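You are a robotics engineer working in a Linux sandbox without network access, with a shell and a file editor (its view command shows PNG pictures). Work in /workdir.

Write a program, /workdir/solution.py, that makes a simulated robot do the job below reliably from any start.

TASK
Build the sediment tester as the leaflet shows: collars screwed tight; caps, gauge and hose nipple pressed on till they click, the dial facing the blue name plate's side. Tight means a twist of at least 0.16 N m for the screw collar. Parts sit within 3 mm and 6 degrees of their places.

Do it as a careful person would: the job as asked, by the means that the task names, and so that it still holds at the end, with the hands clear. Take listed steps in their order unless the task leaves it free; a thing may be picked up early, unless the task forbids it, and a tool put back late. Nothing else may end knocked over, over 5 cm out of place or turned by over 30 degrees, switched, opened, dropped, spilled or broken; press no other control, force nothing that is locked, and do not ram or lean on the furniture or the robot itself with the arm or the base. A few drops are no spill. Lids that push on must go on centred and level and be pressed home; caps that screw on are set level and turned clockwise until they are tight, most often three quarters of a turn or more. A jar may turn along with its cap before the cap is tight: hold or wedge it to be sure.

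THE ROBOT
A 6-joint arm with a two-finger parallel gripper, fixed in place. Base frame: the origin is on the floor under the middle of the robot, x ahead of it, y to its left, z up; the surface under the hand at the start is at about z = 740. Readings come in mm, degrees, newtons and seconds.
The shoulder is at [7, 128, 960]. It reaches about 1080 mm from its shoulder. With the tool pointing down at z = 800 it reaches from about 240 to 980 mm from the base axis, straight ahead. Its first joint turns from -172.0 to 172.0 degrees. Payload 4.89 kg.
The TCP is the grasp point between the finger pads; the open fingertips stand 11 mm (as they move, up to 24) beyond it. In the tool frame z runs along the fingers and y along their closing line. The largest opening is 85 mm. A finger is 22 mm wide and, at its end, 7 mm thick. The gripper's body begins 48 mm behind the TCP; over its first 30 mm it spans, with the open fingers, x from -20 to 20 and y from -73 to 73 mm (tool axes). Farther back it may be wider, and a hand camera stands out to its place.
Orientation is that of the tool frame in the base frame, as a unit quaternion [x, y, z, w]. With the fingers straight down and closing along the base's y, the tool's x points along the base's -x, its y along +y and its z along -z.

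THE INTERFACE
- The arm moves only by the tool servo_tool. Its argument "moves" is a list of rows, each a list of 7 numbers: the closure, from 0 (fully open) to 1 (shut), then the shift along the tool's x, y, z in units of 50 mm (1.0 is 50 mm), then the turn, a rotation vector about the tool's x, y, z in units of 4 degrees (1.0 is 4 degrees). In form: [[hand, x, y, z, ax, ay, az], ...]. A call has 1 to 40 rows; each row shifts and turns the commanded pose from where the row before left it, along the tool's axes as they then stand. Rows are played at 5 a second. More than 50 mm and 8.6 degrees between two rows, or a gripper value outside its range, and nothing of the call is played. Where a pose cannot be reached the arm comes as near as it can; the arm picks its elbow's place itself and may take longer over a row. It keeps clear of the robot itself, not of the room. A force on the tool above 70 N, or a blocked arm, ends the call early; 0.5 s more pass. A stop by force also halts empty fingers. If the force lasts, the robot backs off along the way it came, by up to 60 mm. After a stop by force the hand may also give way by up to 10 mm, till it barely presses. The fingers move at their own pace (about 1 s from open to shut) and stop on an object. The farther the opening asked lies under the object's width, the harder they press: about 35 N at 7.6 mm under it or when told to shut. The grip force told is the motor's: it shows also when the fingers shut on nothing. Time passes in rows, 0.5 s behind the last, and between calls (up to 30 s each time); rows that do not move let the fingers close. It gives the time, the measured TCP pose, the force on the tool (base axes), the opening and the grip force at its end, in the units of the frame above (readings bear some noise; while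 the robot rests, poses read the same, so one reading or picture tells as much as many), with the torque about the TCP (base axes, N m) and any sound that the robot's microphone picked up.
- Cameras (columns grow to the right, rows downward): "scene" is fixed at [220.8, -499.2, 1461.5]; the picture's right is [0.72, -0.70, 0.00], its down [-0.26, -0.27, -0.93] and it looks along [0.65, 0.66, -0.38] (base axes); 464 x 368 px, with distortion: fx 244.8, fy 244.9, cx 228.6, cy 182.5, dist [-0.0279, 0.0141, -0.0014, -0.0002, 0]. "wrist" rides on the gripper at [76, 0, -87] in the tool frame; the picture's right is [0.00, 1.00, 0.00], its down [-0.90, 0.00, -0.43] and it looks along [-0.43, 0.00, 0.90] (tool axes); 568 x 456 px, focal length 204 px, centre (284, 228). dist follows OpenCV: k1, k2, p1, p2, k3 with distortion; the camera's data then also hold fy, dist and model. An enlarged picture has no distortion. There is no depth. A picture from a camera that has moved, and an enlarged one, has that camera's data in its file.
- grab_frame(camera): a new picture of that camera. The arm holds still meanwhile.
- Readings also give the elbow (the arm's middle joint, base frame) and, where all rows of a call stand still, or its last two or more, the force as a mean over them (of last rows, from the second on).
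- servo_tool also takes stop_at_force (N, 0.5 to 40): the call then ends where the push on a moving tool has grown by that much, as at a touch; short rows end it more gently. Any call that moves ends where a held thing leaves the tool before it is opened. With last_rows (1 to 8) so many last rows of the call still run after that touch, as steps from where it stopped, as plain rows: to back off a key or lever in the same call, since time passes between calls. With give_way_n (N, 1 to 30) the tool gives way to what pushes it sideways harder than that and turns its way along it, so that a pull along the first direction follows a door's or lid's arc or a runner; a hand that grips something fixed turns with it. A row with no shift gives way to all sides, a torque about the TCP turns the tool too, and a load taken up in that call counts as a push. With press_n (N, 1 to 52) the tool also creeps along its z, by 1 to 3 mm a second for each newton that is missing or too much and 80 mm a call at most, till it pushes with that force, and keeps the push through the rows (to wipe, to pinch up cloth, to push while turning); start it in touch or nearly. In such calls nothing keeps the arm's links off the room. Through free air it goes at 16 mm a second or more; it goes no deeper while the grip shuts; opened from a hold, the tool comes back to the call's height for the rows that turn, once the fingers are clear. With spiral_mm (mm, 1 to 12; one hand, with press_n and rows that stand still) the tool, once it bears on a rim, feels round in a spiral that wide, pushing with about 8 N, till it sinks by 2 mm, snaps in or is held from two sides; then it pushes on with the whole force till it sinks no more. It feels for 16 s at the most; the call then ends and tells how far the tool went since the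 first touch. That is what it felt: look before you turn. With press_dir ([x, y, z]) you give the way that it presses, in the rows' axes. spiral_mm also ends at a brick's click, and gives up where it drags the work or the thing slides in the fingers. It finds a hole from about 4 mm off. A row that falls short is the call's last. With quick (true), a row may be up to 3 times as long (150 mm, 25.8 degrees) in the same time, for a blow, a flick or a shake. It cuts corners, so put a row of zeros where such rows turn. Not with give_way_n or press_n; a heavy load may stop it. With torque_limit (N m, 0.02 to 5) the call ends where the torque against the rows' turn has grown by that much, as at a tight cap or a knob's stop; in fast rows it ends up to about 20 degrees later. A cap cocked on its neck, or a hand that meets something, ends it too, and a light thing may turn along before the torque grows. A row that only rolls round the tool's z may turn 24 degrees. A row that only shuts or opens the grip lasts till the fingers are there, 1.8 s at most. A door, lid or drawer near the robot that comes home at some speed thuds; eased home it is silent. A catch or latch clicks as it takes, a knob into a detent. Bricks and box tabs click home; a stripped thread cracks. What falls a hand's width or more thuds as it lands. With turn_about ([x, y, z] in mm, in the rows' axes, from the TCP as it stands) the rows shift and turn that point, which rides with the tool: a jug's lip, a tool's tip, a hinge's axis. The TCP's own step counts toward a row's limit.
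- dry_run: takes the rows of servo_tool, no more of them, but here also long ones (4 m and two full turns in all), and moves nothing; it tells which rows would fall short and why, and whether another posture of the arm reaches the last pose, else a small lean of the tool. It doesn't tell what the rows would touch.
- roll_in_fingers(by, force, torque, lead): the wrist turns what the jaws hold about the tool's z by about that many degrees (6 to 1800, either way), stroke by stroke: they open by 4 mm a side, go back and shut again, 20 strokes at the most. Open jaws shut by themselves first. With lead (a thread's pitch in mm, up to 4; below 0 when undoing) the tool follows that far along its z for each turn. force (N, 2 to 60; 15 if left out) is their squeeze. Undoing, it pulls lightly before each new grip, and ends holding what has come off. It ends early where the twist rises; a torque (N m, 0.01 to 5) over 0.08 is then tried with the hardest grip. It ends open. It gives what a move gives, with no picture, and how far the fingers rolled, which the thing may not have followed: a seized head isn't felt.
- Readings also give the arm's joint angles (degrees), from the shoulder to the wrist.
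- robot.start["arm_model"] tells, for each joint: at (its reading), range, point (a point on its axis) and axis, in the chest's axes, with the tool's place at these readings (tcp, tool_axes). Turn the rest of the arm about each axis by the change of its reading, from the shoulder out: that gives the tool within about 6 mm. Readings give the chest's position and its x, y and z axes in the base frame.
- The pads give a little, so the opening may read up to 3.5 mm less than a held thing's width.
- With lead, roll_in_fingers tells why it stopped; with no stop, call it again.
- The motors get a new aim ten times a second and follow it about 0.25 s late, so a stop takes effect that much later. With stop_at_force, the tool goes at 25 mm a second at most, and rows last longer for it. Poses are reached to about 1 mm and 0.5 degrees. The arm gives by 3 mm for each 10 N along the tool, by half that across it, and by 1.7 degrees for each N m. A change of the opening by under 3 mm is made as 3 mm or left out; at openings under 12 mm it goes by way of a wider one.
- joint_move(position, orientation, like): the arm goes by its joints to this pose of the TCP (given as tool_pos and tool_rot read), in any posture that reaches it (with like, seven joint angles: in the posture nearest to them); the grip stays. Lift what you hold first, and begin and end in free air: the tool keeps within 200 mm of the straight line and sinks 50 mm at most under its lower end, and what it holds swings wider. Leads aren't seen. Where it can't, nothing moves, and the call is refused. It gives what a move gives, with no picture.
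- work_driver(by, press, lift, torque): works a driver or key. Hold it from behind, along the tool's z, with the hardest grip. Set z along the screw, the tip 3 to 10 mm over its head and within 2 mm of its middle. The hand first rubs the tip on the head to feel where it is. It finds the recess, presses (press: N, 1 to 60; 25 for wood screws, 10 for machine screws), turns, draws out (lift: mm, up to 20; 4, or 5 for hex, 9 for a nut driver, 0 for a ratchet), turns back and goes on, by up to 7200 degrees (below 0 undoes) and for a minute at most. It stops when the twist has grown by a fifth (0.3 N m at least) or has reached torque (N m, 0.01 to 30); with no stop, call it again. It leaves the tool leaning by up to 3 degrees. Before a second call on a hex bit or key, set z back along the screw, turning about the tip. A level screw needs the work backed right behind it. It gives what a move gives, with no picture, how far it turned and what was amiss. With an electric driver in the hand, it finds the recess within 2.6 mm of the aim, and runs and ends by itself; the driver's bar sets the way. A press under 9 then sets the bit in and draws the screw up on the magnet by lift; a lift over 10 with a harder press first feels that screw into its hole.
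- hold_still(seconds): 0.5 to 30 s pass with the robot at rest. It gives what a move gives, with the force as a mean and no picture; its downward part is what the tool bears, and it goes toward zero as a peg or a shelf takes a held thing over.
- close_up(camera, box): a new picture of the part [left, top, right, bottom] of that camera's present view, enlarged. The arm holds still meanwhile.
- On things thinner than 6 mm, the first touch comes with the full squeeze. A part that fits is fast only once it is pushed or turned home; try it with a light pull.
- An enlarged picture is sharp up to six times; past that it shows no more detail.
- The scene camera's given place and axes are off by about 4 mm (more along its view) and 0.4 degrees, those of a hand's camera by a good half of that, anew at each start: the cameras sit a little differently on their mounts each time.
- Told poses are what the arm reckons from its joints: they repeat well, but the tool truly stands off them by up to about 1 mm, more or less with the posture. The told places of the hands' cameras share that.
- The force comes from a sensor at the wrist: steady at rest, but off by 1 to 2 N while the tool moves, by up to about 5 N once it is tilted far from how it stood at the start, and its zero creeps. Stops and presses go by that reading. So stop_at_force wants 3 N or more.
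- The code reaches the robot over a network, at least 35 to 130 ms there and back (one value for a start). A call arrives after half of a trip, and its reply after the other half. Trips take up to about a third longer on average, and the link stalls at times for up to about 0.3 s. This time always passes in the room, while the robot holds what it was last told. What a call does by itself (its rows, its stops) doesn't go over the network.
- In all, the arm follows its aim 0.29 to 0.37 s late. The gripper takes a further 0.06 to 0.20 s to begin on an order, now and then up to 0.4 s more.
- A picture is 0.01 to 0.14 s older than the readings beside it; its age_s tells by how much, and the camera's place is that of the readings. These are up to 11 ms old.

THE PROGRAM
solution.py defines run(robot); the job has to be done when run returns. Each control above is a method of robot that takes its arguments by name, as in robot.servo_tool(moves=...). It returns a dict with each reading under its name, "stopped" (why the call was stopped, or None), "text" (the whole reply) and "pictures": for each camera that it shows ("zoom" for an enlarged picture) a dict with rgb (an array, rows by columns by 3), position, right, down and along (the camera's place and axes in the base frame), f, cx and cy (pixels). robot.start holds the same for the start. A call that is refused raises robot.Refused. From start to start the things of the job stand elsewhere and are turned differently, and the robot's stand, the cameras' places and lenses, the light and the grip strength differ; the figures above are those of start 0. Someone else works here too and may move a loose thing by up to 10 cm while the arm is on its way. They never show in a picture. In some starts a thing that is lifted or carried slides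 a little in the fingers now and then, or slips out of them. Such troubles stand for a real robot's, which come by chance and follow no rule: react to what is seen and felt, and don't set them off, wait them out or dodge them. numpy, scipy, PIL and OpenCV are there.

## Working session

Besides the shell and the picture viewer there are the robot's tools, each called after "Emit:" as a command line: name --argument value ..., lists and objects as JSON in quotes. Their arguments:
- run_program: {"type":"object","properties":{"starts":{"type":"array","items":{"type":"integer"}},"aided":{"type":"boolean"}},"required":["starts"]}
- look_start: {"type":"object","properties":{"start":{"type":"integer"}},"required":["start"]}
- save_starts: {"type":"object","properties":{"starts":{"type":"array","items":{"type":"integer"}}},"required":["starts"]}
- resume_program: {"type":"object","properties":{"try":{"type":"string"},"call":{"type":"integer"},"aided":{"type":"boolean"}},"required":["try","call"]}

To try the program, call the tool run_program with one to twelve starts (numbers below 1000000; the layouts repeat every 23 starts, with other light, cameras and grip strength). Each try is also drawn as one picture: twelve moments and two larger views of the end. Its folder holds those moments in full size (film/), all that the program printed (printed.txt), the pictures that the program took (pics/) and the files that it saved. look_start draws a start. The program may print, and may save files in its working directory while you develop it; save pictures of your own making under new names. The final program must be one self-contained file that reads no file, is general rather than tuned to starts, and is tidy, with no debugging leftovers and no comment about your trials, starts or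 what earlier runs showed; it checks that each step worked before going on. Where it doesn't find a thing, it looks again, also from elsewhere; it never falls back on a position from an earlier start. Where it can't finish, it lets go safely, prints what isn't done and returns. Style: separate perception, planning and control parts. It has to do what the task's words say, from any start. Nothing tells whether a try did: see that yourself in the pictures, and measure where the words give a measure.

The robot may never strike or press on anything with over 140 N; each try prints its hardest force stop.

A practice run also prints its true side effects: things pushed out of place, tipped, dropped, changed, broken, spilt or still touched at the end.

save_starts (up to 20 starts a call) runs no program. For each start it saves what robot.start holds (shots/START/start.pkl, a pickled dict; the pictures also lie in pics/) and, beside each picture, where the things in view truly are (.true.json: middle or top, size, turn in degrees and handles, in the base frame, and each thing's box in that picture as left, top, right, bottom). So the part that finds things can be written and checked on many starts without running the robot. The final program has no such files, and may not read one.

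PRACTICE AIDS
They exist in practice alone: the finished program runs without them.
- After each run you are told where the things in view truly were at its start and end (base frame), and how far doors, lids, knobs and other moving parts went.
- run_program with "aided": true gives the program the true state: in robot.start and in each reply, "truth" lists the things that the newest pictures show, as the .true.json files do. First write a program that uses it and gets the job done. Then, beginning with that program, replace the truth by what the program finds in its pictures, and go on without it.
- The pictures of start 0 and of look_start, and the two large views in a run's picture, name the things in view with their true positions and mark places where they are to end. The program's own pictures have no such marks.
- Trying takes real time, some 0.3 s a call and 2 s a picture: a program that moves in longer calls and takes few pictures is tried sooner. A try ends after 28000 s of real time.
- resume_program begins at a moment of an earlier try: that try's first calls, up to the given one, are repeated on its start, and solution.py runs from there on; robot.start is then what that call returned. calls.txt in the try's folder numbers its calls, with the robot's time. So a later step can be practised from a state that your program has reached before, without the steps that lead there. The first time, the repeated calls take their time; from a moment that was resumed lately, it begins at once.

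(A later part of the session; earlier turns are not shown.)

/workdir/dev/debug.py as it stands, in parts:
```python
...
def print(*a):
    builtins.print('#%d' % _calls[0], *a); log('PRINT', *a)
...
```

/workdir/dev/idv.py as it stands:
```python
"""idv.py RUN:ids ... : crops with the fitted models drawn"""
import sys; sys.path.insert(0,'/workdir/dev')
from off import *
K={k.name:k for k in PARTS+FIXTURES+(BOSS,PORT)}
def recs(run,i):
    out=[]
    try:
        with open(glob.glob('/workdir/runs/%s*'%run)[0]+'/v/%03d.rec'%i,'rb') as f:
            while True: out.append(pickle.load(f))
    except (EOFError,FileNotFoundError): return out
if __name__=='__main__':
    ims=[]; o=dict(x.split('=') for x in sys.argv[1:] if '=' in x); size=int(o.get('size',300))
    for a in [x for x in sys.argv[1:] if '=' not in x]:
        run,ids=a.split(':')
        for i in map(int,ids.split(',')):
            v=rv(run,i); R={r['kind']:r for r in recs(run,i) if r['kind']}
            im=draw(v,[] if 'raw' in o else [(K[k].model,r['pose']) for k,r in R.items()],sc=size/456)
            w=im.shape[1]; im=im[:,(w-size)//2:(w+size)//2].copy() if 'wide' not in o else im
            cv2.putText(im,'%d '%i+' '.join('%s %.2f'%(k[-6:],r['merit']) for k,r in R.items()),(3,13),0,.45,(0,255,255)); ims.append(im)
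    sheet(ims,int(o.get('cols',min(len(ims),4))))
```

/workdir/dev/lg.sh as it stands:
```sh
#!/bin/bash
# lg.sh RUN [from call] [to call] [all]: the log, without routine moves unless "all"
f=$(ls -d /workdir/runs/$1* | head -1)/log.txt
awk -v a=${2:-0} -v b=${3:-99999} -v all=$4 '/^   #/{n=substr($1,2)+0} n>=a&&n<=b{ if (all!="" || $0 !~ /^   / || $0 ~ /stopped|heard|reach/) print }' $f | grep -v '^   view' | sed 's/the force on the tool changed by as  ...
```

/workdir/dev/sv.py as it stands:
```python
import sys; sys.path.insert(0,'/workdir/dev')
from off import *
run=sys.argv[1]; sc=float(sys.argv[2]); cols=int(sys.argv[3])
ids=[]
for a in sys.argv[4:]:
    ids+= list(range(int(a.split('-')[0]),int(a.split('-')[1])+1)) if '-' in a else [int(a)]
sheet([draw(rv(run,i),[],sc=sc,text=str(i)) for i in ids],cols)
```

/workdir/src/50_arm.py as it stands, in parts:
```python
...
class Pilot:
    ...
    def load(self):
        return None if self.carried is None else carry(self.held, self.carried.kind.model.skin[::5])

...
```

```bash
cd /workdir && W=170 dev/lg.sh 041_start8 250 470 | cut -c1-170 | head -110
```

```text
STAND v155 pad support [666.18 425.78 820.48] d [-0.17 -0.18 0.19] axis [-0.4 -0.2] yaw -16.7 m 0.72
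SEAT 3 cotton pad try 1 call 252 10:35:39 cpu 265
PLAN 1.6s cotton pad [416.1 470.6 771.4] tilt 0 dir 0 seat [0. -0. 21.] [-0. 0. -1.] | lean 0 roll -5 open 46 c 0.9 | lean 0 roll 19 open 46 c 1.6
SIGHT v156 cotton pad [416.2 469.5 771.5] tilt 0 dir -0 d [0.06 -1.07 0.05] rot 0.0 m 0.70
STAND v157 pad support [687.5 338.76 820.12] d [-0.08 0.01 -0.3] axis [-0.3 -0.5] yaw -31.7 m 0.87
HAND v158 cotton pad [-0.22 -0.14 20.65] d [-0.5 0.17 0.01] rot [-0.2 0.7 0.] m 0.77
STAND v158 pad support [687.43 338.77 820.34] d [-0.07 0.01 0.22] axis [0.2 -0.6] yaw -31.7 m 0.75
 #265 t518 [686.8 338.5 854.2] F [1.3 -0.2 1.] Tw 0.01 w 31.5 17.3 stopped in row 8: FORCE
LOWER True [-0.04 0. -2.08] F [1.3 -0.2 1.]
STAND v159 cotton pad [687.45 337.65 829.36] d [-0.02 -1. 0.11] axis [0.2 0.4] yaw 103.2 m 0.74
SEAT 4 cotton pad try 1 call 269 10:36:11 cpu 268
PLAN 0.3s cotton pad [420.4 474.1 761.3] tilt 0 dir -0 seat [-12. 0. 24.] [0.7 0. -0.7] | lean 48 roll -3 open 46 c 4.8 | lean 48 roll 23 open 46 c 3.8
IDENT v160 None merit 0.00 0.1s
SIGHT v160 cotton pad [420.4 474.1 761.3] tilt 0 dir -0 d [0. 0. 0.] rot 0.0 m 0.00
PRINT cotton pad: it is no longer where it was
SEAT 4 cotton pad try 2 call 272 10:36:16 cpu 268
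FIX v161 pad board pad board [429.2 564.9 750.] tilt 0 dir 37 0.60
IDENT v162 cotton pad [335.3 579.5 771.2] tilt 0 dir 0 merit 0.86 3.0s
IDENT v163 pad support [366.3 527.8 772.] tilt 44 dir -27 merit 0.29 4.7s
IDENT v164 hose nipple [674.6 621.3 749.] tilt 90 dir -132 merit 0.12 1.8s
IDENT v165 cotton pad [335.4 579.5 771.2] tilt 0 dir 0 merit 0.86 4.5s
FIX v166 pad board pad board [427.8 562.9 750.] tilt 0 dir 37 0.59
IDENT v167 cotton pad [333.7 583.9 761.2] tilt 0 dir 0 merit 0.91 4.5s
IDENT v168 cotton pad [366.3 524.4 761.2] tilt 0 dir 0 merit 0.35 4.6s
IDENT v169 pad support [370.7 471.9 779.2] tilt 92 dir -142 merit 0.26 4.4s
IDENT v171 None merit 0.00 1.8s
IDENT v172 pad support [682.3 641.4 759.] tilt 89 dir -45 merit 0.29 1.8s
IDENT v173 pad support [630.8 431.2 752.2] tilt 0 dir 0 merit 0.02 2.0s
FIX v174 pad board pad board [426.6 564.7 750.] tilt 0 dir 37 0.55
IDENT v175 cotton pad [326.5 578.7 761.3] tilt 0 dir 0 merit 0.38 4.1s
IDENT v176 cotton pad [368.2 522.2 761.3] tilt 0 dir 0 merit 0.39 3.9s
IDENT v177 vacuum gauge [367. 466.4 800.] tilt 134 dir -54 merit 0.25 4.0s
IDENT v179 pad support [301.9 206. 751.9] tilt 45 dir 57 merit 0.14 1.5s
IDENT v180 pad support [301.9 206. 751.9] tilt 45 dir 56 merit 0.15 1.5s
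IDENT v181 vacuum gauge [199.9 290.8 749.] tilt 88 dir -131 merit 0.18 1.5s
PLAN 0.5s cotton pad [375.7 525. 771.4] tilt 0 dir 0 seat [0. -0. 21.] [-0. 0. -1.] | lean 0 roll 1 open 46 c 0.8 | lean 0 roll -3 open 46 c 1.6
SIGHT v182 cotton pad [375.9 524.1 771.5] tilt 0 dir -0 d [0.13 -0.95 0.07] rot 0.0 m 0.69
STAND v183 pad support [708.63 250.23 820.09] d [0.08 -0.01 -0.15] axis [-0.4 -0.4] yaw -31.8 m 0.91
HAND v184 cotton pad [0.4 -0.19 20.04] d [-0.06 0.56 0.01] rot [-0.4 1. 0.] m 0.77
STAND v184 pad support [708.65 250.21 819.84] d [0.02 -0.02 -0.24] axis [-0.7 -0.1] yaw -31.8 m 0.80
 #316 t621 [708.6 249.3 854.1] F [1.5 -0.4 1.2] Tw -0.02 w 31.5 17.3 stopped in row 8: FORCE
LOWER True [0.09 -0.44 -1.68] F [1.5 -0.4 1.2]
STAND v185 cotton pad [709.27 248.54 828.86] d [0.74 -1.65 0.11] axis [-0. 0.8] yaw 103.2 m 0.62
SEAT 5 cotton pad try 1 call 320 10:38:51 cpu 322
PLAN 0.5s cotton pad [335.3 579.5 771.2] tilt 0 dir 0 seat [0. -0. 21.] [-0. 0. -1.] | lean 0 roll 8 open 46 c 0.8 | lean 0 roll -4 open 46 c 1.6
SIGHT v186 cotton pad [335.1 578.9 771.3] tilt 0 dir 0 d [-0.19 -0.59 0.11] rot 0.0 m 0.71
STAND v187 pad support [666.24 425.92 820.03] d [0.06 0.14 -0.45] axis [-0.1 0.5] yaw -16.7 m 0.85
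HAND v188 cotton pad [0.17 -0.26 20.06] d [-0.33 -0.07 0.01] rot [-0.4 0.7 0.] m 0.79
STAND v188 pad support [666.25 425.96 819.97] d [0. 0.04 -0.05] axis [-0.1 0.2] yaw -16.7 m 0.74
 #333 t650 [665.8 426. 854.2] F [1.1 -1.2 0.8] Tw -0.00 w 31.5 17.4 stopped in row 8: FORCE
LOWER True [0.09 0.12 -1.71] F [1.1 -1.2 0.8]
STAND v189 cotton pad [666.26 425.51 828.69] d [0.03 -0.48 -0.18] axis [0. -0.1] yaw 103.2 m 0.66
SEAT 6 filter funnel try 1 call 337 10:39:22 cpu 324
PLAN 0.1s filter funnel [915.2 219.6 797.6] tilt 0 dir -0 seat [0. -0. 65.] [-0. 0. -1.] | lean 0 roll 6 open 47 c 1.0 | lean 0 roll 4 open 47 c 0.7
SIGHT v190 filter funnel [915.2 219.5 797.7] tilt 0 dir 0 d [-0.06 -0.17 0.11] rot 0.1 m 0.76
STAND v191 pad support [687.63 338.87 819.68] d [0.2 0.1 -0.67] axis [0.7 -0.6] yaw -31.7 m 0.63
HAND v192 filter funnel [-0.31 -0.15 64.54] d [0.18 -0.66 0.01] rot [-0.1 -0. -0.] m 0.66
STAND v192 pad support [687.63 338.86 819.47] d [-0. -0.01 -0.2] axis [0.8 -0.6] yaw -31.7 m 0.60
 #353 t680 [688.3 339.6 890.5] F [1.3 -0.6 0.8] Tw 0.00 w 32.5 32.7 stopped in row 9: FORCE
LOWER True [-0.36 -0.2 0.8] F [1.3 -0.6 0.8]
STAND v193 filter funnel [688. 339.58 826.24] d [0.23 0.42 0.28] axis [-0.1 -0.1] yaw 13.1 m 0.65
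SEAT 7 filter funnel try 1 call 356 10:40:00 cpu 325
PLAN 0.0s filter funnel [979. 163.3 797.6] tilt 0 dir -0 seat [-14. -0. 63.] [0.3 0. -1.] | lean 15 roll 151 open 47 c 1.4 | lean 15 roll -3 open 47 c 1.0
SIGHT v194 filter funnel [979. 163.3 797.8] tilt 0 dir -0 d [-0.19 -0.09 0.23] rot 0.3 m 0.78
STAND v195 pad support [708.47 250.38 820.3] d [-0.19 0.18 0.46] axis [-0.5 0.1] yaw -31.8 m 0.44
HAND v196 filter funnel [-16.52 -0.2 62.67] d [-0.87 0.06 -0.76] rot [0. 1.2 0.] m 0.64
STAND v196 pad support [708.42 250.42 820.38] d [-0.05 0.04 0.07] axis [-0. -0.1] yaw -31.8 m 0.43
 #374 t720 [708.7 250. 892.4] F [0.7 -0.5 0.9] Tw -0.00 w 32.0 32.9 stopped in row 7: FORCE
LOWER True [-0.38 -0.35 2.7] F [0.7 -0.5 0.9]
STAND v197 filter funnel [709.42 250.24 827.52] d [-0.16 0.09 -0.09] axis [-0.5 0.9] yaw 163.2 m 0.37
SEAT 8 filter funnel try 1 call 377 10:40:50 cpu 326
PLAN 0.0s filter funnel [1042.8 107. 797.6] tilt 0 dir -0 seat [-21. -0. 61.] [0.4 0. -0.9] | lean 23 roll 163 open 47 c 2.6 | lean 23 roll -3 open 47 c 1.3
SIGHT v198 filter funnel [1042.6 107.1 797.7] tilt 0 dir -0 d [-0.27 0.09 0.17] rot 0.2 m 0.77
HAND v199 filter funnel [-20.72 -0.17 60.32] d [0.42 -0.31 -0.04] rot [-0.1 -0.1 -0.1] m 0.77
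STAND v199 pad support [666.13 425.88 820.04] d [-0.12 -0.07 0.06] axis [0. 0.2] yaw -16.7 m 0.67
 #394 t765 [670.8 428.5 889.9] F [0.8 -0.1 0.8] Tw -0.01 w 32.8 32.8 stopped in row 10: FORCE
LOWER True [0.45 0.02 0.68] F [0.8 -0.1 0.8]
STAND v200 filter funnel [667.07 426.4 826.33] d [0.02 0.05 0.07] axis [-0.1 -0.2] yaw -166.7 m 0.60
SEAT 9 screw collar try 1 call 397 10:41:35 cpu 327
PLAN 1.2s screw collar [867.4 165.5 774.1] tilt 0 dir -0 seat [0. -0. 38.] [-0. 0. -1.] | lean 0 roll 2 open 70 c 0.7 | lean 0 roll 4 open 70 c 1.5
SIGHT v201 screw collar [867.1 165.5 774.2] tilt 0 dir -0 d [-0.3 -0.06 0.06] rot 0.2 m 0.72
STAND v202 filter funnel [688.04 339.58 826.15] d [0.04 0. -0.09] axis [-0.1 -0.1] yaw 13.1 m 0.70
HAND v203 screw collar [-0.1 -0.14 37.26] d [-0.01 0.03 0.06] rot [-0. -0.3 -0.] m 0.71
STAND v203 filter funnel [688.13 339.49 826.] d [0.1 -0.09 -0.15] axis [-0.2 -0.1] yaw 13.1 m 0.70
 #411 t802 [688. 338.7 855.9] F [0.9 0. 1.2] Tw 0.03 w 54.5 32.5 stopped in row 13: FORCE
LOWER True [-0.26 -0.64 -0.41] F [0.9 0. 1.2]
STAND v204 screw collar [687.66 338.82 818.47] d [-0.08 0.21 -0.18] axis [-0.6 -0.3] yaw 13.3 m 0.72
 #440 t879 [688.4 338.7 852.8] F [1.3 0. 0.4] Tw -0.44 w 54.0 33.0 stopped in row 4: the torque grew by the amount asked
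STAND v205 screw collar [687.78 338.96 812.71] d [0.12 0.13 -0.56] axis [-1.2 0.2] yaw 13.3 m 0.61
SEAT 10 screw collar try 1 call 444 10:46:39 cpu 329
PLAN 1.3s screw collar [931.2 109.3 774.] tilt 0 dir -0 seat [0. -0. 38.] [-0. 0. -1.] | lean 0 roll -2 open 70 c 0.7 | lean 0 roll -3 open 70 c 1.5
SIGHT v206 screw collar [931. 109.2 774.1] tilt 0 dir -0 d [-0.17 -0.08 0.06] rot 0.2 m 0.72
STAND v207 filter funnel [709.92 253.01 827.11] d [0.51 2.77 -0.41] axis [-0.5 0.6] yaw 163.2 m 0.60
HAND v208 screw collar [-0.41 -0.23 37.18] d [0.15 -0.19 -0.01] rot [-0. -0.1 -0.] m 0.71
STAND v208 filter funnel [709.77 252.95 826.78] d [-0.15 -0.06 -0.33] axis [-0.4 0.7] yaw 163.2 m 0.60
 #462 t922 [707.9 251.2 856.1] F [0.3 -0.5 1.] Tw 0.03 w 54.0 32.8 stopped in row 13: FORCE
LOWER True [-1.74 -2.75 -0.91] F [0.3 -0.5 1.]
STAND v209 screw collar [708.45 251.28 818.55] d [0.41 0.1 -0.36] axis [-1. -0.4] yaw 13.2 m 0.71
PRINT screw collar: it sits askew
SEAT 10 screw collar try 2 call 467 10:47:39 cpu 331
PLAN 2.3s screw collar [708.2 251.2 832.3] tilt 1 dir 13 seat [0. -0. 40.] [-0. 0. -1.] | lean 1 roll -48 open 70 c 1.4 | lean 0 roll 27 open 70 c 1.2
IDENT v210 None merit 0.00 0.5s
SIGHT v210 screw collar [708.2 251.2 832.3] tilt 1 dir 13 d [0. 0. 0.] rot 0.0 m 0.00
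PRINT screw collar: it is no longer where it was
```

```bash
cd /workdir && python3 dev/idv.py 041_start8:158,159,184,185,189,195,197,207 size=330 cols=4; dev/lg.sh 041_start8 310 320 all; for s in 1 2 3 4 5 6 7; do dev/lg.sh 041_start$s | grep -B1 "STAND v[0-9]* cotton pad" | grep -v '^--' | cut -c1-100; done
```

```text
 #310 t614 [708.9 249.8 858.9] F [1.2 -0.2 0.4] Tw 0.00 w 31.5 17.5
 #311 t615 [708. 249.8 859.] F [1.3 -0.5 -0.2] Tw -0.01 w 31.5 17.5
 #312 t616 [708.9 250.1 858.5] F [1.4 -0.9 0.2] Tw 0.01 w 31.5 17.6
 #313 t617 [708.9 249.7 858.4] F [0.8 -0.6 0.6] Tw -0.01 w 31.5 17.9
 #314 t618 [707.8 249.7 859.5] F [0.7 -0.7 0.3] Tw -0.01 w 31.5 17.1
 #315 t619 [708.5 249.6 858.9] F [0.9 -0.4 0.2] Tw -0.02 w 31.5 17.6
 #316 t621 [708.6 249.3 854.1] F [1.5 -0.4 1.2] Tw -0.02 w 31.5 17.3 stopped in row 8: FORCE
LOWER True [0.09 -0.44 -1.68] F [1.5 -0.4 1.2]
 #317 t622 [708.5 249.3 854.2] F [1.2 -0.5 0.2] Tw -0.02 w 33.5 0.0
 #318 t624 [708.5 249.3 854.2] F [1.1 -0.6 0.] Tw -0.03 w 46.5 0.0
 #319 t626 [707.7 249.4 903.6] F [0.9 -0.4 0.3] Tw -0.01 w 46.5 0.0
STAND v185 cotton pad [709.27 248.54 828.86] d [0.74 -1.65 0.11] axis [-0. 0.8] yaw 103.2 m 0.62
SEAT 5 cotton pad try 1 call 320 10:38:51 cpu 322
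PLAN 0.5s cotton pad [335.3 579.5 771.2] tilt 0 dir 0 seat [0. -0. 21.] [-0. 0. -1.] | lean 0 roll 8 open 46 c 0.8 | lean 0 roll -4 open 46 c 1.6
LOWER True [-0.12 -0.1 -2.82] F [0.2 0. 0.6]
STAND v63 cotton pad [728.05 233.01 829.08] d [0.08 -0.77 -0.41] axis [0.2 -0.3] yaw -135.3 m 0.72
LOWER True [0.4 0.35 -2.39] F [-0.2 0.2 0.7]
STAND v67 cotton pad [791.75 296.76 829.51] d [0.23 -0.58 0.46] axis [-1.5 1.9] yaw -135.4 m 0.61
LOWER True [0.24 0.15 -2.31] F [0.5 0. 1.]
STAND v71 cotton pad [662.81 170.92 828.58] d [-0.19 0.87 -0.49] axis [-0.2 -0.8] yaw -135.3 m 0.81
LOWER True [0.2 0.04 -2.66] F [0.1 -0.4 0.5]
STAND v72 cotton pad [559.72 346.58 829.32] d [0.61 0.65 -0.41] axis [-1.3 -1.5] yaw 56.8 m 0.70
LOWER True [0.29 0.28 -2.87] F [0.6 -0.7 0.3]
STAND v97 cotton pad [510.81 271.23 829.54] d [0.84 0.4 -0.39] axis [-1.1 -0.2] yaw 56.8 m 0.66
LOWER True [-0.12 -0.25 -2.68] F [-0.2 -0.8 1.1]
STAND v65 cotton pad [731.93 297.05 829.32] d [-0.37 1.17 0.06] axis [0.4 -1.6] yaw -108.7 m 0.61
LOWER True [0.1 -0.24 -2.69] F [-0.2 -1. 0.9]
STAND v69 cotton pad [762.57 382.72 828.79] d [0.29 1.45 -0.27] axis [0.6 0.2] yaw -108.7 m 0.71
LOWER True [0.17 -0.41 -1.9] F [0. -0.6 0.7]
STAND v73 cotton pad [702.2 210.41 828.74] d [-0.97 -0.48 -0.41] axis [-0.3 -1.2] yaw -108.7 m 0.77
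LOWER True [-0.16 0.1 -2.58] F [-0.5 0. 0.4]
STAND v64 cotton pad [685.05 211.3 828.49] d [0.69 -0.02 -0.15] axis [-1.8 0.9] yaw 0.2 m 0.64
LOWER True [0.34 -0.3 -2.09] F [0.3 0.4 0.]
STAND v68 cotton pad [594.19 209.69 829.33] d [-0.31 -1.19 0.88] axis [-0.1 0.8] yaw 0.2 m 0.68
LOWER True [-0.56 -0.24 -1.69] F [0.6 0.2 0.7]
STAND v72 cotton pad [773.52 210.32 827.88] d [-0.32 -1.25 -0.16] axis [-0.3 0.2] yaw 0.2 m 0.66
LOWER True [0.36 -0.17 -2.08] F [0.3 0.9 1.2]
STAND v185 cotton pad [699.22 360.7 829.45] d [0.69 0.71 -0.] axis [-0.1 1.3] yaw -129.8 m 0.57
LOWER True [0.09 -0.35 -1.88] F [1.2 0.8 1.5]
STAND v189 cotton pad [755.71 428.34 829.67] d [-0.13 -0.94 0.34] axis [-0.7 1.] yaw -129.8 m 0.69
LOWER True [0.1 0.18 -1.61] F [0.9 0.2 1.4]
STAND v193 cotton pad [639.78 291.81 830.01] d [-0.53 0.93 1.05] axis [-0. -1.3] yaw -129.8 m 0.61
LOWER True [0.34 -0.11 -2.21] F [0.2 0.2 1.2]
STAND v67 cotton pad [657.18 371.41 828.69] d [0.08 0.06 -0.7] axis [-0.1 0.2] yaw 31.5 m 0.77
LOWER True [0.23 0.34 -2.8] F [0.3 0. 2.3]
STAND v63 cotton pad [710.89 361.02 829.88] d [0.44 0.03 0.21] axis [-2.5 0.6] yaw -36.1 m 0.59
LOWER True [0.03 0.04 -1.91] F [0.3 -0.2 1.9]
STAND v67 cotton pad [639. 413.36 828.66] d [0.73 -0.09 -0.32] axis [-0.4 -0.3] yaw -36.1 m 0.68
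LOWER True [-0.21 -0.17 -2.9] F [0.7 0.2 1.4]
STAND v71 cotton pad [783.41 308.1 829.43] d [0.36 0.64 -0.24] axis [-2.6 -0.8] yaw -36.1 m 0.67
```

View /tmp/m.png

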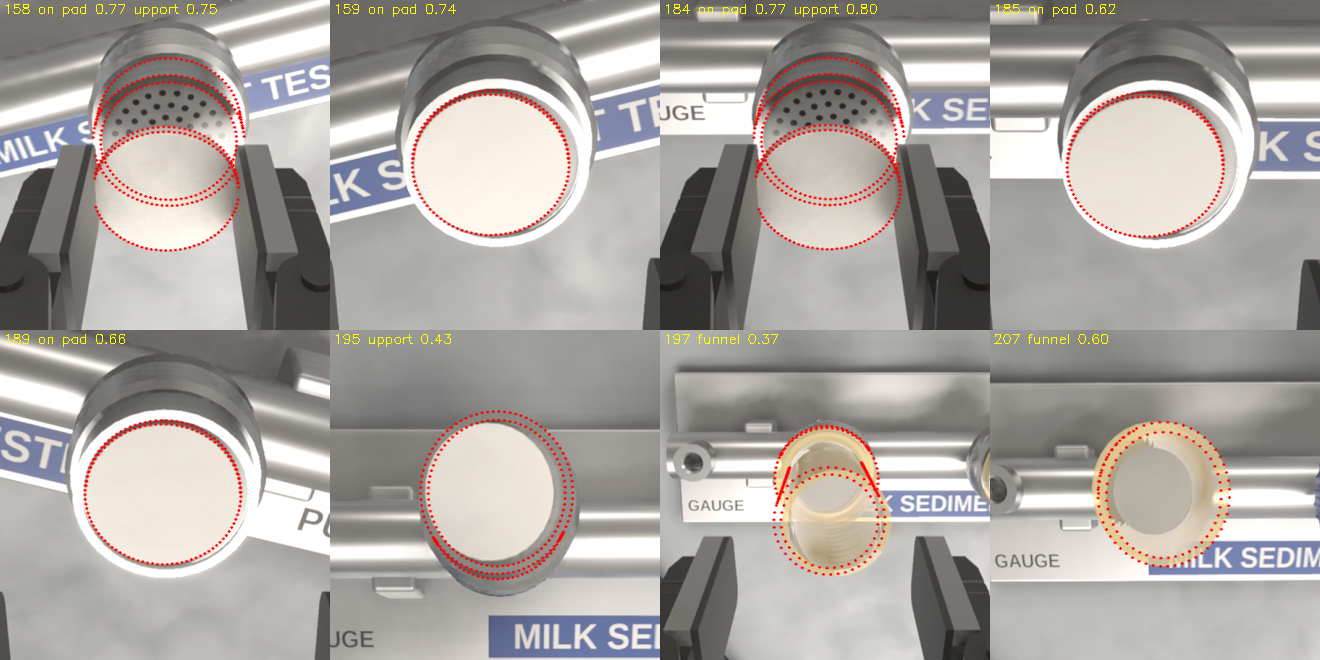

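```bash
cd /workdir && W=140 dev/lg.sh 041_start2 165 330 | head -50; echo; W=170 dev/lg.sh 041_start5 655 810 | grep -v "^IDENT\|^FIX" | head -70
```

```text
 #167 t334 [558.8 346.1 854.1] F [0.1 -0.4 0.5] Tw 0.01 w 31.7 20.4 stopped in row 7: FORCE
LOWER True [0.2 0.04 -2.66] F [0.1 -0.4 0.5]
STAND v72 cotton pad [559.72 346.58 829.32] d [0.61 0.65 -0.41] axis [-1.3 -1.5] yaw 56.8 m 0.70
SEAT 4 cotton pad try 1 call 171 10:28:45 cpu 88
PLAN 0.4s cotton pad [303.3 482. 771.6] tilt 0 dir 0 seat [0. -0. 21.] [-0. 0. -1.] | lean 0 roll 4 open 46 c 0.7 | lean 0 roll 4 open 46 c 
SIGHT v73 cotton pad [302.7 481.3 771.8] tilt 0 dir -0 d [-0.59 -0.72 0.22] rot 0.1 m 0.76
 #178 t353 [584.1 286.3 893.1] F [-0.2 -0.5 0.] Tw 0.02 w 28.5 0.1 heard: thud stopped in row 15: the held thing left the tool
PRINT cotton pad: it is not in the fingers
SEAT 4 cotton pad try 2 call 179 10:29:02 cpu 89
FIX v74 manifold manifold [559.7 346.9 784.2] tilt 0 dir 57 0.74
IDENT v75 None merit 0.00 1.9s
IDENT v76 pad support [426.7 425.2 759.2] tilt 90 dir 131 merit 0.00 1.9s
IDENT v77 None merit 0.00 2.0s
FIX v78 manifold manifold [559.4 346.6 784.2] tilt 0 dir 57 0.73
IDENT v79 pad support [429.1 437.8 759.2] tilt 90 dir -67 merit 0.04 1.9s
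IDENT v80 cotton pad [590.2 291.8 741.3] tilt 0 dir -0 merit 0.46 2.5s
IDENT v81 pad support [582.7 284.8 752.5] tilt 0 dir 0 merit 0.22 2.4s
IDENT v83 vacuum gauge [772.8 517.7 749.3] tilt 90 dir -140 merit 0.14 2.0s
IDENT v84 None merit 0.00 1.8s
IDENT v85 None merit 0.00 1.9s
FIX v86 manifold manifold [579.4 377.3 784.2] tilt 0 dir 57 0.39
IDENT v87 pad support [413.2 417.8 759.2] tilt 90 dir 130 merit 0.02 2.0s
IDENT v88 pad support [494.7 488.2 759.2] tilt 90 dir 128 merit 0.01 2.2s
IDENT v89 None merit 0.00 1.9s
IDENT v91 pad support [464.3 213.8 752.4] tilt 0 dir 0 merit 0.14 2.4s
IDENT v92 pad support [678.9 42. 759.2] tilt 91 dir -125 merit 0.15 2.1s
IDENT v93 pad support [715.2 150.9 759.2] tilt 90 dir -47 merit 0.01 2.0s
PLAN 0.4s cotton pad [259. 533.6 771.6] tilt 0 dir 0 seat [0. -0. 21.] [-0. 0. -1.] | lean 0 roll -4 open 46 c 0.8 | lean 0 roll 4 open 46 c
SIGHT v94 cotton pad [258.5 533. 771.8] tilt 0 dir 0 d [-0.51 -0.67 0.25] rot 0.1 m 0.76
STAND v95 pad support [509.99 270.72 820.66] d [-0.14 -0.02 -0.11] axis [-0.3 0.4] yaw -33.2 m 0.83
HAND v96 cotton pad [0.05 -0.09 19.88] d [0.28 -0.14 0.01] rot [-0.3 0.6 0.] m 0.68
STAND v96 pad support [509.93 270.68 821.03] d [-0.06 -0.04 0.38] axis [0.2 0.8] yaw -33.2 m 0.72
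 #228 t438 [510.3 271.4 854.1] F [0.6 -0.7 0.3] Tw 0.01 w 32.0 20.2 stopped in row 9: FORCE
LOWER True [0.29 0.28 -2.87] F [0.6 -0.7 0.3]
STAND v97 cotton pad [510.81 271.23 829.54] d [0.84 0.4 -0.39] axis [-1.1 -0.2] yaw 56.8 m 0.66
SEAT 5 cotton pad try 1 call 232 10:31:38 cpu 126
FIX v98 pad board pad board [354.3 525.5 750.2] tilt 0 dir 40 0.57
IDENT v99 None merit 0.00 5.0s
IDENT v100 pad support [452.2 538.6 772.4] tilt 44 dir -51 merit 0.18 2.8s
IDENT v101 pad support [382.4 619.6 772.4] tilt 44 dir 131 merit 0.18 4.7s
FIX v102 funnel board funnel board [827.9 71.3 750.2] tilt 0 dir 135 0.60
IDENT v103 vacuum gauge [675.6 18. 768.8] tilt 90 dir -64 merit 0.38 5.2s
IDENT v104 hose nipple [671.5 33.9 772.2] tilt 0 dir 0 merit 0.23 5.0s
IDENT v105 pad support [849.7 178.7 779.2] tilt 90 dir 148 merit 0.11 3.0s
FIX v106 manifold manifold [559.5 346.4 784.2] tilt 0 dir 57 0.75
IDENT v107 None merit 0.00 2.1s
IDENT v108 pad support [432.7 435.9 759.2] tilt 90 dir 129 merit 0.02 1.9s
IDENT v109 pad support [595.9 573.4 752.1] tilt 47 dir 44 merit 0.13 1.8s
IDENT v111 pad support [635.2 579. 752.2] tilt 46 dir 43 merit 0.10 2.1s
IDENT v112 pad support [406.7 655.4 759.2] tilt 90 dir -152 merit 0.05 1.9s

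STAND v233 filter funnel [640.46 291.8 826.83] d [-0.26 0.89 0.37] axis [0. -0.1] yaw -129.8 m 0.80
HAND v234 dust cap [-0.57 -0.03 25.47] d [-0.02 0.26 0.24] rot [-0.2 -0.5 -0.] m 0.66
STAND v234 filter funnel [640.84 292.22 826.6] d [0.37 0.41 -0.23] axis [-0.3 -0.4] yaw -129.8 m 0.78
 #665 t1363 [640.2 291.6 919.9] F [1.6 -0.7 1.6] Tw 0.05 w 40.1 36.5 stopped in row 11: FORCE
LOWER True [-0.53 0.24 1.28] F [1.6 -0.7 1.6]
STAND v235 dust cap [640.92 292.44 894.13] d [0.34 0.65 -0.3] axis [-0.5 -0.7] yaw -25.0 m 0.72
 #671 t1375 [641.7 292.1 929.3] F [1.1 0.1 3.1] Tw 0.01 w 0.0 27.1 heard: snap stopped in row 18: FORCE
 #673 t1378 [640.5 292.9 929.2] F [1.9 0. 1.3] Tw 0.01 w 0.0 26.4 stopped in row 10: FORCE
STAND v236 dust cap [641.02 292.2 893.07] d [0.53 0.56 -0.22] axis [-0.6 -0.7] yaw -25.0 m 0.73
SEAT 15 vacuum gauge try 1 call 675 11:02:16 cpu 367
PLAN 1.1s vacuum gauge [842.3 2.2 747.9] tilt 89 dir 128 seat [-11. -22. 36.] [0.5 0.7 -0.5] | lean 45 roll -1 open 54 c 7.6 | lean 60 roll 6 open 49 c 9.5
SIGHT v237 vacuum gauge [844.1 1.8 748.3] tilt 89 dir 133 d [3.24 0.85 0.4] rot 5.5 m 0.43
HAND v238 vacuum gauge [0.51 -28.14 19.31] d [11.34 -5.82 -16.59] rot [16.6 -0.4 14.9] m 0.55
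STAND v238 port [799.64 483.16 798.18] d [0. 0. 0.] axis [0. -0.] yaw -129.8 m 0.00
PRINT vacuum gauge: cannot make out the port
 #687 t1417 [836.2 7.5 766.7] F [1.1 1. 3.6] Tw 0.01 w 39.6 36.6 stopped in row 23: FORCE
SEAT 15 vacuum gauge try 2 call 689 11:02:50 cpu 370
PLAN 0.8s vacuum gauge [844.6 1.4 751.7] tilt 89 dir 133 seat [-11. -22. 36.] [0.5 0.7 -0.5] | lean 45 roll -6 open 54 c 6.4 | lean 60 roll 6 open 49 c 9.5
SIGHT v258 vacuum gauge [852.3 6.4 751.5] tilt 91 dir 150 d [11.42 9.71 0.39] rot 17.3 m 0.42
SEAT 15 vacuum gauge try 3 call 716 11:04:04 cpu 401
PLAN 0.6s vacuum gauge [852.3 6.4 751.5] tilt 91 dir 150 seat [-11. -22. 36.] [0.5 0.7 -0.5] | lean 48 roll -22 open 54 c 6.9 | lean 60 roll 6 open 49 c 9.5
SIGHT v259 vacuum gauge [855.3 6.7 749.5] tilt 90 dir 153 d [3.4 1.02 -2.21] rot 5.6 m 0.33
SEAT 15 vacuum gauge try 4 call 718 11:04:08 cpu 403
PLAN 0.5s vacuum gauge [855.3 6.7 749.5] tilt 90 dir 153 seat [-11. -22. 36.] [0.5 0.7 -0.5] | lean 44 roll -27 open 54 c 6.5 | lean 60 roll 6 open 49 c 9.5
SIGHT v260 vacuum gauge [855.7 6.8 749.6] tilt 90 dir 153 d [0.38 0.1 -0.04] rot 0.5 m 0.37
HAND v261 vacuum gauge [-1.7 -29.47 27.19] d [8.85 -6.84 -8.66] rot [16. -2.2 18.2] m 0.51
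STAND v261 port [799.64 483.16 798.18] d [0. 0. 0.] axis [0. -0.] yaw -129.8 m 0.00
PRINT vacuum gauge: cannot make out the port
 #730 t1511 [840.2 6.3 768.7] F [0. 1.3 2.3] Tw -0.00 w 39.1 36.5 stopped in row 24: FORCE
SEAT 15 vacuum gauge try 5 call 732 11:04:53 cpu 405
PLAN 0.5s vacuum gauge [856.4 6.4 750.1] tilt 89 dir 153 seat [-11. -22. 36.] [0.5 0.7 -0.5] | lean 44 roll -26 open 54 c 6.3 | lean 60 roll 6 open 49 c 9.5
SIGHT v281 vacuum gauge [854.7 4.6 749.8] tilt 90 dir 136 d [-5.28 -6.75 -0.02] rot 17.2 m 0.37
SEAT 15 vacuum gauge try 6 call 759 11:06:08 cpu 436
PLAN 0.3s vacuum gauge [854.7 4.6 749.8] tilt 90 dir 136 seat [-11. -22. 36.] [0.5 0.7 -0.5] | lean 44 roll -10 open 45 c 8.7 | lean 60 roll 6 open 49 c 9.5
SIGHT v282 vacuum gauge [854. 4.9 749.7] tilt 89 dir 137 d [-0.26 0.75 -0.51] rot 2.0 m 0.37
HAND v283 vacuum gauge [-2.32 -30.02 27.85] d [8.44 -7.2 -8.25] rot [16.9 -0.2 16.4] m 0.45
STAND v283 port [799.64 483.16 798.18] d [0. 0. 0.] axis [0. -0.] yaw -129.8 m 0.00
PRINT vacuum gauge: cannot make out the port
 #771 t1600 [837.1 9.4 785.8] F [0.9 0.8 1.5] Tw -0.01 w 39.6 36.7 stopped in row 10: FORCE
SEAT 15 vacuum gauge try 7 call 773 11:06:46 cpu 437
PLAN 1.2s vacuum gauge [853.9 5.1 767.2] tilt 89 dir 137 seat [-14. -22. 36.] [0.4 0.7 -0.6] | lean 51 roll -10 open 54 c 7.1 | lean 56 roll 3 open 49 c 9.7
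SIGHT v303 vacuum gauge [853.9 5.1 767.2] tilt 89 dir 137 d [0. 0. 0.] rot 0.0 m 0.00
PRINT vacuum gauge: it is no longer where it was
SEAT 15 vacuum gauge try 8 call 801 11:08:13 cpu 469
```

```bash
cd /workdir && python3 dev/sv.py 041_start2 0.75 3 74 78 80 81 86 106; cp /tmp/m.png /tmp/m1.png; python3 dev/idv.py 041_start5:237,238,258,260 041_start3:132,133,134,135 size=330 cols=4; dev/lg.sh 041_start3 490 560 | head -40
```

```text
 #491 t972 [703.7 211.4 919.6] F [0.6 -0.6 1.1] Tw 0.00 w 39.9 31.0 stopped in row 11: FORCE
LOWER True [0.14 -0.02 1.07] F [0.6 -0.6 1.1]
STAND v124 dust cap [703.23 211.86 893.98] d [-0.11 0.41 -0.19] axis [-0.3 -0.3] yaw -33.8 m 0.81
 #497 t984 [703.9 212. 928.6] F [0. -0.5 3.4] Tw 0.00 w 0.0 21.1 heard: snap stopped in row 19: FORCE
 #499 t988 [702.3 211.6 928.7] F [-0.4 -0.4 1.2] Tw -0.01 w 0.0 21.4 stopped in row 10: FORCE
STAND v125 dust cap [704.28 211.98 892.9] d [1.03 0.49 -0.24] axis [-0.3 -0.4] yaw -33.8 m 0.82
SEAT 15 vacuum gauge try 1 call 501 10:50:13 cpu 117
PLAN 5.9s vacuum gauge [725.5 70.1 748.6] tilt 88 dir 165 port [-22. -0. 34.] [0.9 0. -0.5] | lean 28 roll 11 open 45 c 6.0 | lean 60 roll -146 open 4
SIGHT v126 vacuum gauge [725.8 68.3 748.8] tilt 91 dir 166 d [0.36 -1.6 1.1] rot 3.4 m 0.69
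SEAT 15 vacuum gauge try 2 call 503 10:50:29 cpu 123
PLAN 6.0s vacuum gauge [725.8 68.3 748.8] tilt 91 dir 166 port [9. 22. 38.] [-0.4 -0.7 -0.6] | lean 53 roll 143 open 54 c 5.6 | lean 56 roll -25 open 
SIGHT v127 vacuum gauge [725.6 68.3 748.7] tilt 91 dir 166 d [-0.22 -0.02 -0.08] rot 0.7 m 0.64
 #509 t1018 [702.7 64.8 789.1] F [-2.4 2.1 -2.2] Tw 0.02 w 26.2 0.0 stopped in row 4: the held thing left the tool
PRINT vacuum gauge: it is not in the fingers
SEAT 15 vacuum gauge try 3 call 510 10:50:56 cpu 129
FIX v128 manifold manifold [733. 298.2 784.2] tilt 0 dir -109 0.53
IDENT v129 vacuum gauge [728.8 72.2 748.9] tilt 88 dir 168 merit 0.62 2.6s
PLAN 6.7s vacuum gauge [728.8 72.2 748.9] tilt 88 dir 168 port [6. 22. 39.] [-0.4 -0.7 -0.6] | lean 60 roll 145 open 54 c 7.2 | lean 52 roll -18 open 
IDENT v130 None merit 0.00 1.3s
SIGHT v130 vacuum gauge [728.8 72.2 748.9] tilt 88 dir 168 d [0. 0. 0.] rot 0.0 m 0.00
PRINT vacuum gauge: it is no longer where it was
SEAT 15 vacuum gauge try 4 call 517 10:51:35 cpu 141
FIX v131 manifold manifold [733.1 298.1 784.2] tilt 0 dir -109 0.54
IDENT v132 vacuum gauge [728.7 72.2 748.9] tilt 88 dir 168 merit 0.61 2.4s
PLAN 6.0s vacuum gauge [728.7 72.2 748.9] tilt 88 dir 168 port [6. 22. 39.] [-0.4 -0.7 -0.6] | lean 60 roll 145 open 54 c 7.3 | lean 52 roll -18 open 
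IDENT v133 None merit 0.00 1.3s
SIGHT v133 vacuum gauge [728.7 72.2 748.9] tilt 88 dir 168 d [0. 0. 0.] rot 0.0 m 0.00
PRINT vacuum gauge: it is no longer where it was
SEAT 15 vacuum gauge try 5 call 523 10:52:08 cpu 152
FIX v134 manifold manifold [733. 298.2 784.2] tilt 0 dir -109 0.53
IDENT v135 vacuum gauge [728.6 72.3 748.8] tilt 88 dir 168 merit 0.60 2.4s
PLAN 6.3s vacuum gauge [728.6 72.3 748.8] tilt 88 dir 168 port [9. 22. 38.] [-0.4 -0.7 -0.6] | lean 53 roll 141 open 54 c 6.0 | lean 56 roll -25 open 
SIGHT v136 vacuum gauge [728.2 70.1 748.7] tilt 88 dir 170 d [-0.28 -1.67 0.02] rot 3.2 m 0.64
STAND v137 port [783.04 445.81 798.12] d [-0.23 -1.77 0.05] axis [-0. 0.] yaw -108.7 m 0.89
HAND v138 vacuum gauge [8.14 22.66 37.69] d [-0.49 -0.07 -0.38] rot [-0.1 1.8 0.2] m 0.70
STAND v138 port [783.27 445.76 797.97] d [0.24 -0.05 -0.15] axis [-0.1 0.] yaw -108.7 m 0.89
 #547 t1145 [764. 445.6 838.8] F [-1. -0.2 1.2] Tw 0.13 w 39.2 30.8 stopped in row 15: FORCE
LOWER True [0.1 -0.09 0.88] F [-1. -0.2 1.2]
SEAT 15 vacuum gauge try 6 call 549 10:53:32 cpu 163
PLAN 0.0s vacuum gauge [783.5 445.8 818.8] tilt 0 dir 116 seat [0. -0. 48.] [-0. 0. -1.] | lean 0 roll 86 open 32 c 0.9 | lean 0 roll -49 open 32 c 0.
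```

View /tmp/m1.png

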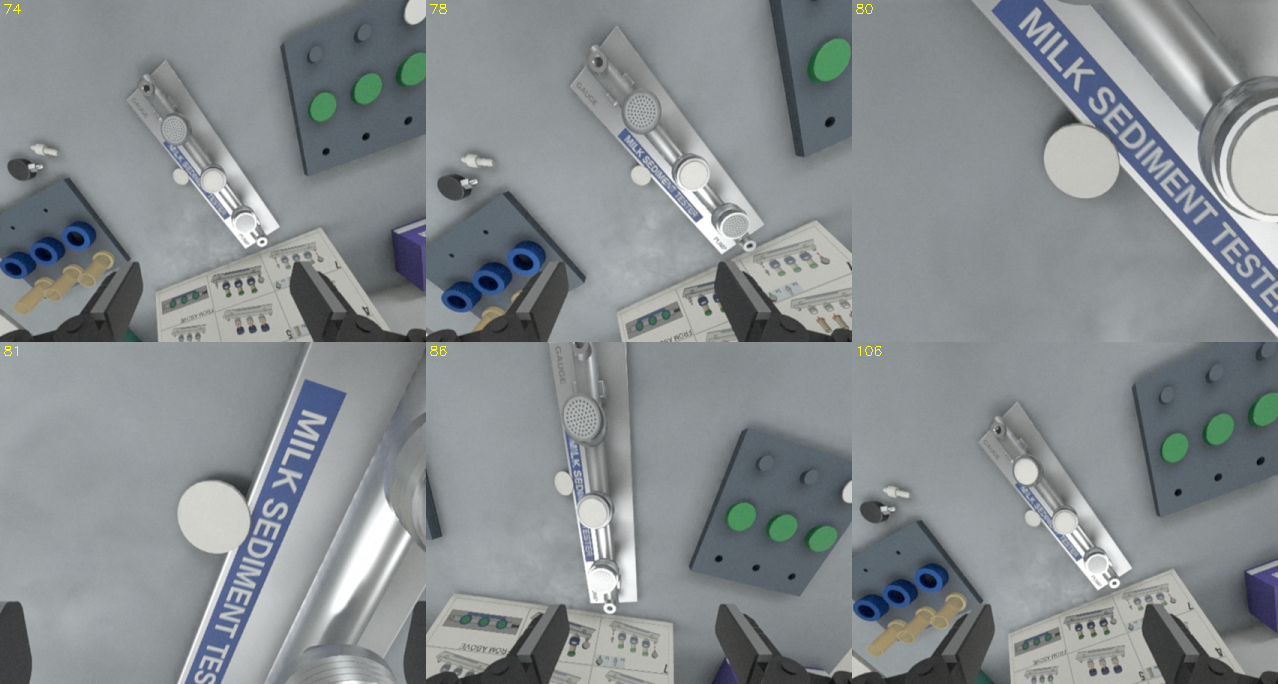

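View /tmp/m.png

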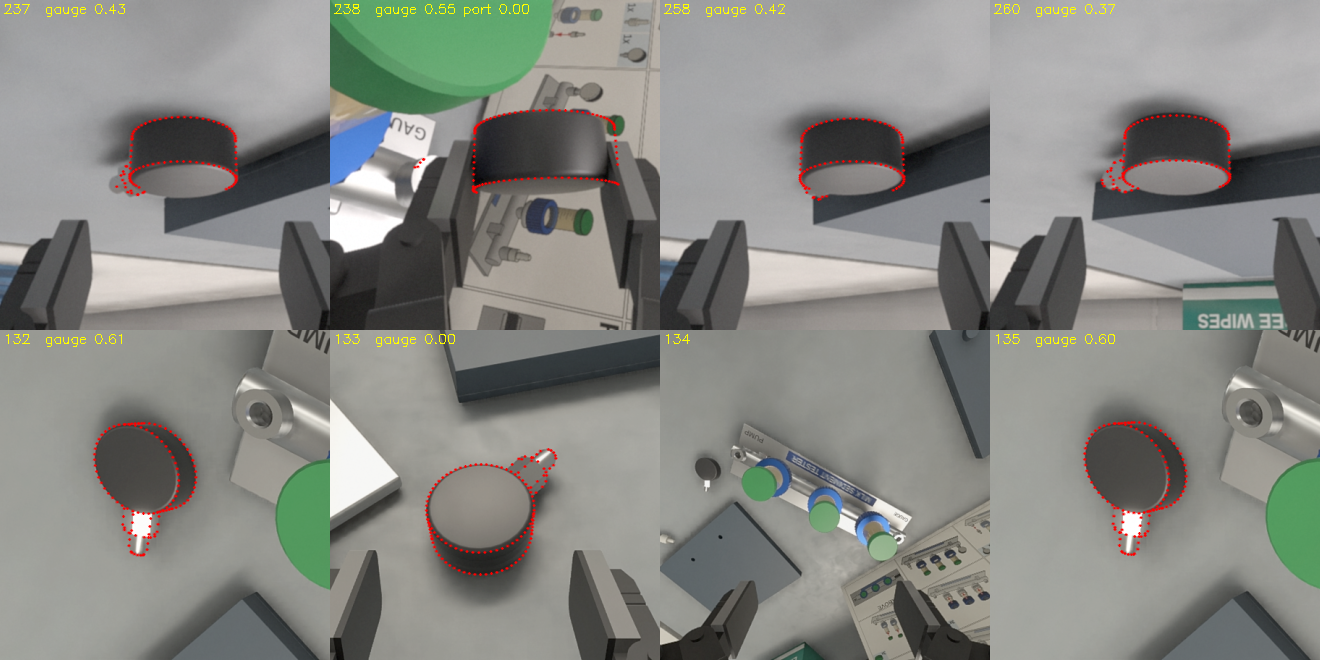

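```bash
cd /workdir && grep -B2 -A1 "out of reach" runs/041_start2/log.txt | cut -c1-260 | head -14; grep -h "out of reach" runs/041_start2/calls.txt | head -3 | cut -c1-300; W=110 dev/lg.sh 041_start5 0 200 | awk '/IDENT/ && $(NF-1)<0.35 {n++; next} {print}END{print n, "misses"}' | head -60
```

```text
   view 165
IDENT v165 pad support [289.1 630.3 759.2] tilt 89 dir -50 merit 0.02 1.7s
   #318 t650 [ 161.2  381.1 1067.3] F [ 0.1 -0.6 -0.2] Tw -0.00 w 85.1 0.0 out of reach, approached as far as the arm can: row 10 (row 10: the arm would meet the robot's body; short by 
PRINT cotton pad: a move ended early (out of reach)
   #319 t652 [ 161.2  381.1 1067.2] F [-0.  -0.6 -0.3] Tw -0.02 w 85.1 0.0
--
   view 233
IDENT v233 None merit 0.00 1.6s
   #406 t850 [ 162.6  380.5 1069.2] F [ 0.2 -0.4 -0.7] Tw -0.01 w 85.1 0.0 out of reach, approached as far as the arm can: row 10 (row 10: the arm would meet the robot's body; short by 
PRINT cotton pad: a move ended early (out of reach)
   #407 t852 [ 162.5  380.4 1069.7] F [ 0.2 -0.8 -0.6] Tw -0.01 w 85.1 0.1
--
   view 302
IDENT v302 hose nipple [244.6 848.5 749.2] tilt 90 dir -134 merit 0.16 1.8s
FIX v1 pad board pad board [811.3 239.2 750.] tilt 0 dir 136 0.33
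FIX v1 funnel board funnel board [897.6 155.5 750.] tilt 0 dir 136 0.71
FIX v1 manifold manifold [906.1 252.5 784.] tilt 0 dir -144 0.26
FIX v2 pad board pad board [868.7 178.5 750.] tilt 0 dir 46 0.31
FIX v2 funnel board funnel board [896.7 156.9 750.] tilt 0 dir 136 0.66
FIX v2 manifold manifold [1005.5 143. 784.] tilt 0 dir 44 0.32
FIX v3 pad board None 0.00
FIX v3 manifold manifold [700.2 364.5 784.] tilt 0 dir -130 0.77
FIX v4 pad board None 0.00
FIX v4 manifold manifold [699.1 364.6 784.] tilt 0 dir -130 0.73
FIX v5 pad board pad board [436. 602.4 750.] tilt 0 dir 45 0.58
FIX v6 pad board pad board [433.8 602.7 750.] tilt 0 dir 44 0.59
FIX v7 pad board pad board [433.8 602.5 750.] tilt 0 dir 44 0.61
IDENT v8 pad support [488.4 655.6 758.1] tilt 0 dir 0 merit 0.81 2.6s
IDENT v9 pad support [359. 766.5 752.3] tilt 0 dir 0 merit 0.80 2.0s
IDENT v12 cotton pad [433.9 506.5 771.] tilt 0 dir 0 merit 0.88 2.8s
CAL 7 [-2.32 -0.78 -2.19] [-0.13 0.07 -0.32] [435.82 502.54 770.13] 0.8585691256076554
FIX v20 manifold manifold [698.4 361.9 784.1] tilt 0 dir -130 0.71
IDENT v21 screw collar [834.3 213.8 773.7] tilt 0 dir 0 merit 0.64 0.7s
IDENT v22 filter funnel [884.4 265.4 797.4] tilt 0 dir -0 merit 0.71 0.7s
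IDENT v23 hose nipple [742.9 128.4 749.1] tilt 88 dir 88 merit 0.39 1.9s
FIX v28 pad board pad board [434.6 599.8 750.1] tilt 0 dir 45 0.64
IDENT v29 dust cap [486. 554.6 766.3] tilt 0 dir -0 merit 0.61 0.6s
IDENT v30 dust cap [437.9 602.6 766.3] tilt 0 dir -0 merit 0.62 0.6s
IDENT v31 dust cap [389.8 650.8 766.3] tilt 0 dir 0 merit 0.51 0.6s
IDENT v32 pad support [488.9 653.7 758.6] tilt 0 dir -0 merit 0.93 2.9s
IDENT v34 pad support [358.3 764.4 752.5] tilt 0 dir 0 merit 0.76 2.1s
IDENT v35 cotton pad [435.1 503.7 771.4] tilt 0 dir 0 merit 0.84 2.8s
IDENT v36 cotton pad [387.3 551.6 771.4] tilt 0 dir 0 merit 0.81 3.0s
IDENT v37 pad support [685.8 700.7 759.1] tilt 93 dir 128 merit 0.36 2.0s
IDENT v39 cotton pad [339. 599.7 771.4] tilt 0 dir 0 merit 0.76 3.0s
FIX v41 funnel board funnel board [895.7 155. 750.1] tilt 0 dir 136 0.71
IDENT v42 screw collar [895.7 154.4 774.] tilt 0 dir -0 merit 0.63 0.7s
IDENT v43 screw collar [956.9 95.2 773.9] tilt 0 dir -0 merit 0.61 0.7s
IDENT v44 filter funnel [946. 206.2 797.5] tilt 0 dir -0 merit 0.72 1.3s
IDENT v45 filter funnel [1007.1 146.9 797.6] tilt 0 dir -0 merit 0.72 1.2s
IDENT v46 hose nipple [743.3 127.2 749.] tilt 90 dir 88 merit 0.44 2.2s
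IDENT v48 vacuum gauge [841.8 2.9 749.] tilt 92 dir 128 merit 0.55 2.0s
IDENT v50 vacuum gauge [841.8 1.5 748.9] tilt 91 dir 128 merit 0.42 2.2s
FIX v51 manifold manifold [698.3 362. 784.1] tilt 0 dir -130 0.72
IDENT v56 pad support [589.6 634.2 752.1] tilt 45 dir 37 merit 0.70 2.1s
IDENT v60 pad support [392.5 722.7 779.3] tilt 89 dir -45 merit 0.43 4.6s
IDENT v61 pad support [321.6 652.1 779.3] tilt 89 dir -45 merit 0.40 4.2s
IDENT v62 pad support [357.2 687.7 779.3] tilt 89 dir -46 merit 0.39 4.4s
IDENT v66 cotton pad [339.2 604.3 761.3] tilt 0 dir 0 merit 0.79 4.6s
IDENT v68 pad support [589.7 634.6 752.1] tilt 45 dir 37 merit 0.47 4.8s
IDENT v86 pad support [1179.6 258.9 752.] tilt 42 dir 45 merit 0.60 1.8s
IDENT v97 pad support [888.1 507.3 759.1] tilt 92 dir 130 merit 0.36 2.4s
IDENT v101 cotton pad [435.6 503.6 771.4] tilt 0 dir 0 merit 0.67 4.2s
IDENT v103 pad support [589.5 634.5 752.1] tilt 45 dir 37 merit 0.54 2.3s
IDENT v104 pad support [748.4 745.2 759.1] tilt 94 dir 126 merit 0.50 2.0s
FIX v114 manifold manifold [699.1 362. 784.1] tilt 0 dir -130 0.62
FIX v118 manifold manifold [699.2 361.6 784.1] tilt 0 dir -130 0.73
FIX v134 funnel board funnel board [895.6 154.9 750.1] tilt 0 dir 136 0.68
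IDENT v135 pad support [854.9 32.6 779.2] tilt 93 dir 46 merit 0.50 5.5s
IDENT v136 pad support [845. 42.2 779.2] tilt 93 dir 46 merit 0.50 5.4s
FIX v142 pad board pad board [434.6 598.6 750.1] tilt 0 dir 45 0.68
IDENT v144 pad support [399.3 477.7 779.5] tilt 93 dir 45 merit 0.46 4.2s
IDENT v145 pad support [334.2 542.6 779.5] tilt 93 dir 45 merit 0.44 4.2s
SEAT 0 pad support try 1 call 190 10:34:02 cpu 287
```

```bash
cd /workdir && ls shots | wc -l; ls shots/5/pics; python3 - <<'E'
import json,glob
for s in range(23):
    T={}
    for f in glob.glob(f'/workdir/shots/{s}/pics/*.true.json'):
        d=json.load(open(f))
        for t in (d if isinstance(d,list) else d['things']): T[(t['name'],tuple(t.get('middle',t.get('top'))))]=t
    if s==5:
        for k,t in T.items(): print({a:b for a,b in t.items() if a!='box'})
    print(s,len(T),end='; ')
E
ls runs | tr '\n' ' '
```

```text
23
000_scene.json
000_scene.png
000_scene.true.json
000_wrist.json
000_wrist.png
000_wrist.true.json
002_start1 004_start0 005_start0 005_start1 005_start10 005_start11 005_start2 005_start3 005_start4 005_start5 005_start6 005_start7 005_start8 005_start9 006_start0 007_start0 008_start3 009_start3 010_start3 011_start0 012_start0 013_start0 014_start0 015_start0 016_start0 017_start0 018_start0 019_start0 020_start0 021_start0 021_start12 021_start3 021_start6 022_start0 022_start1 022_start10 022_start11 022_start13 022_start2 022_start4 022_start5 022_start6 022_start7 022_start8 022_start9 023_start1 024_start1 025_start1 026_start1 027_start1 028_start1 029_start0 030_start0 031_start0 032_start0 033_start0 034_start1 034_start6 035_start0 036_start0 037_start0 038_start0 039_start0 040_start0 041_start1 041_start2 041_start3 041_start4 041_start5 041_start6 041_start7 041_start8 Traceback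 (most recent call last):
  File "<stdin>", line 6, in <module>
TypeError: 'NoneType' object is not iterable
```

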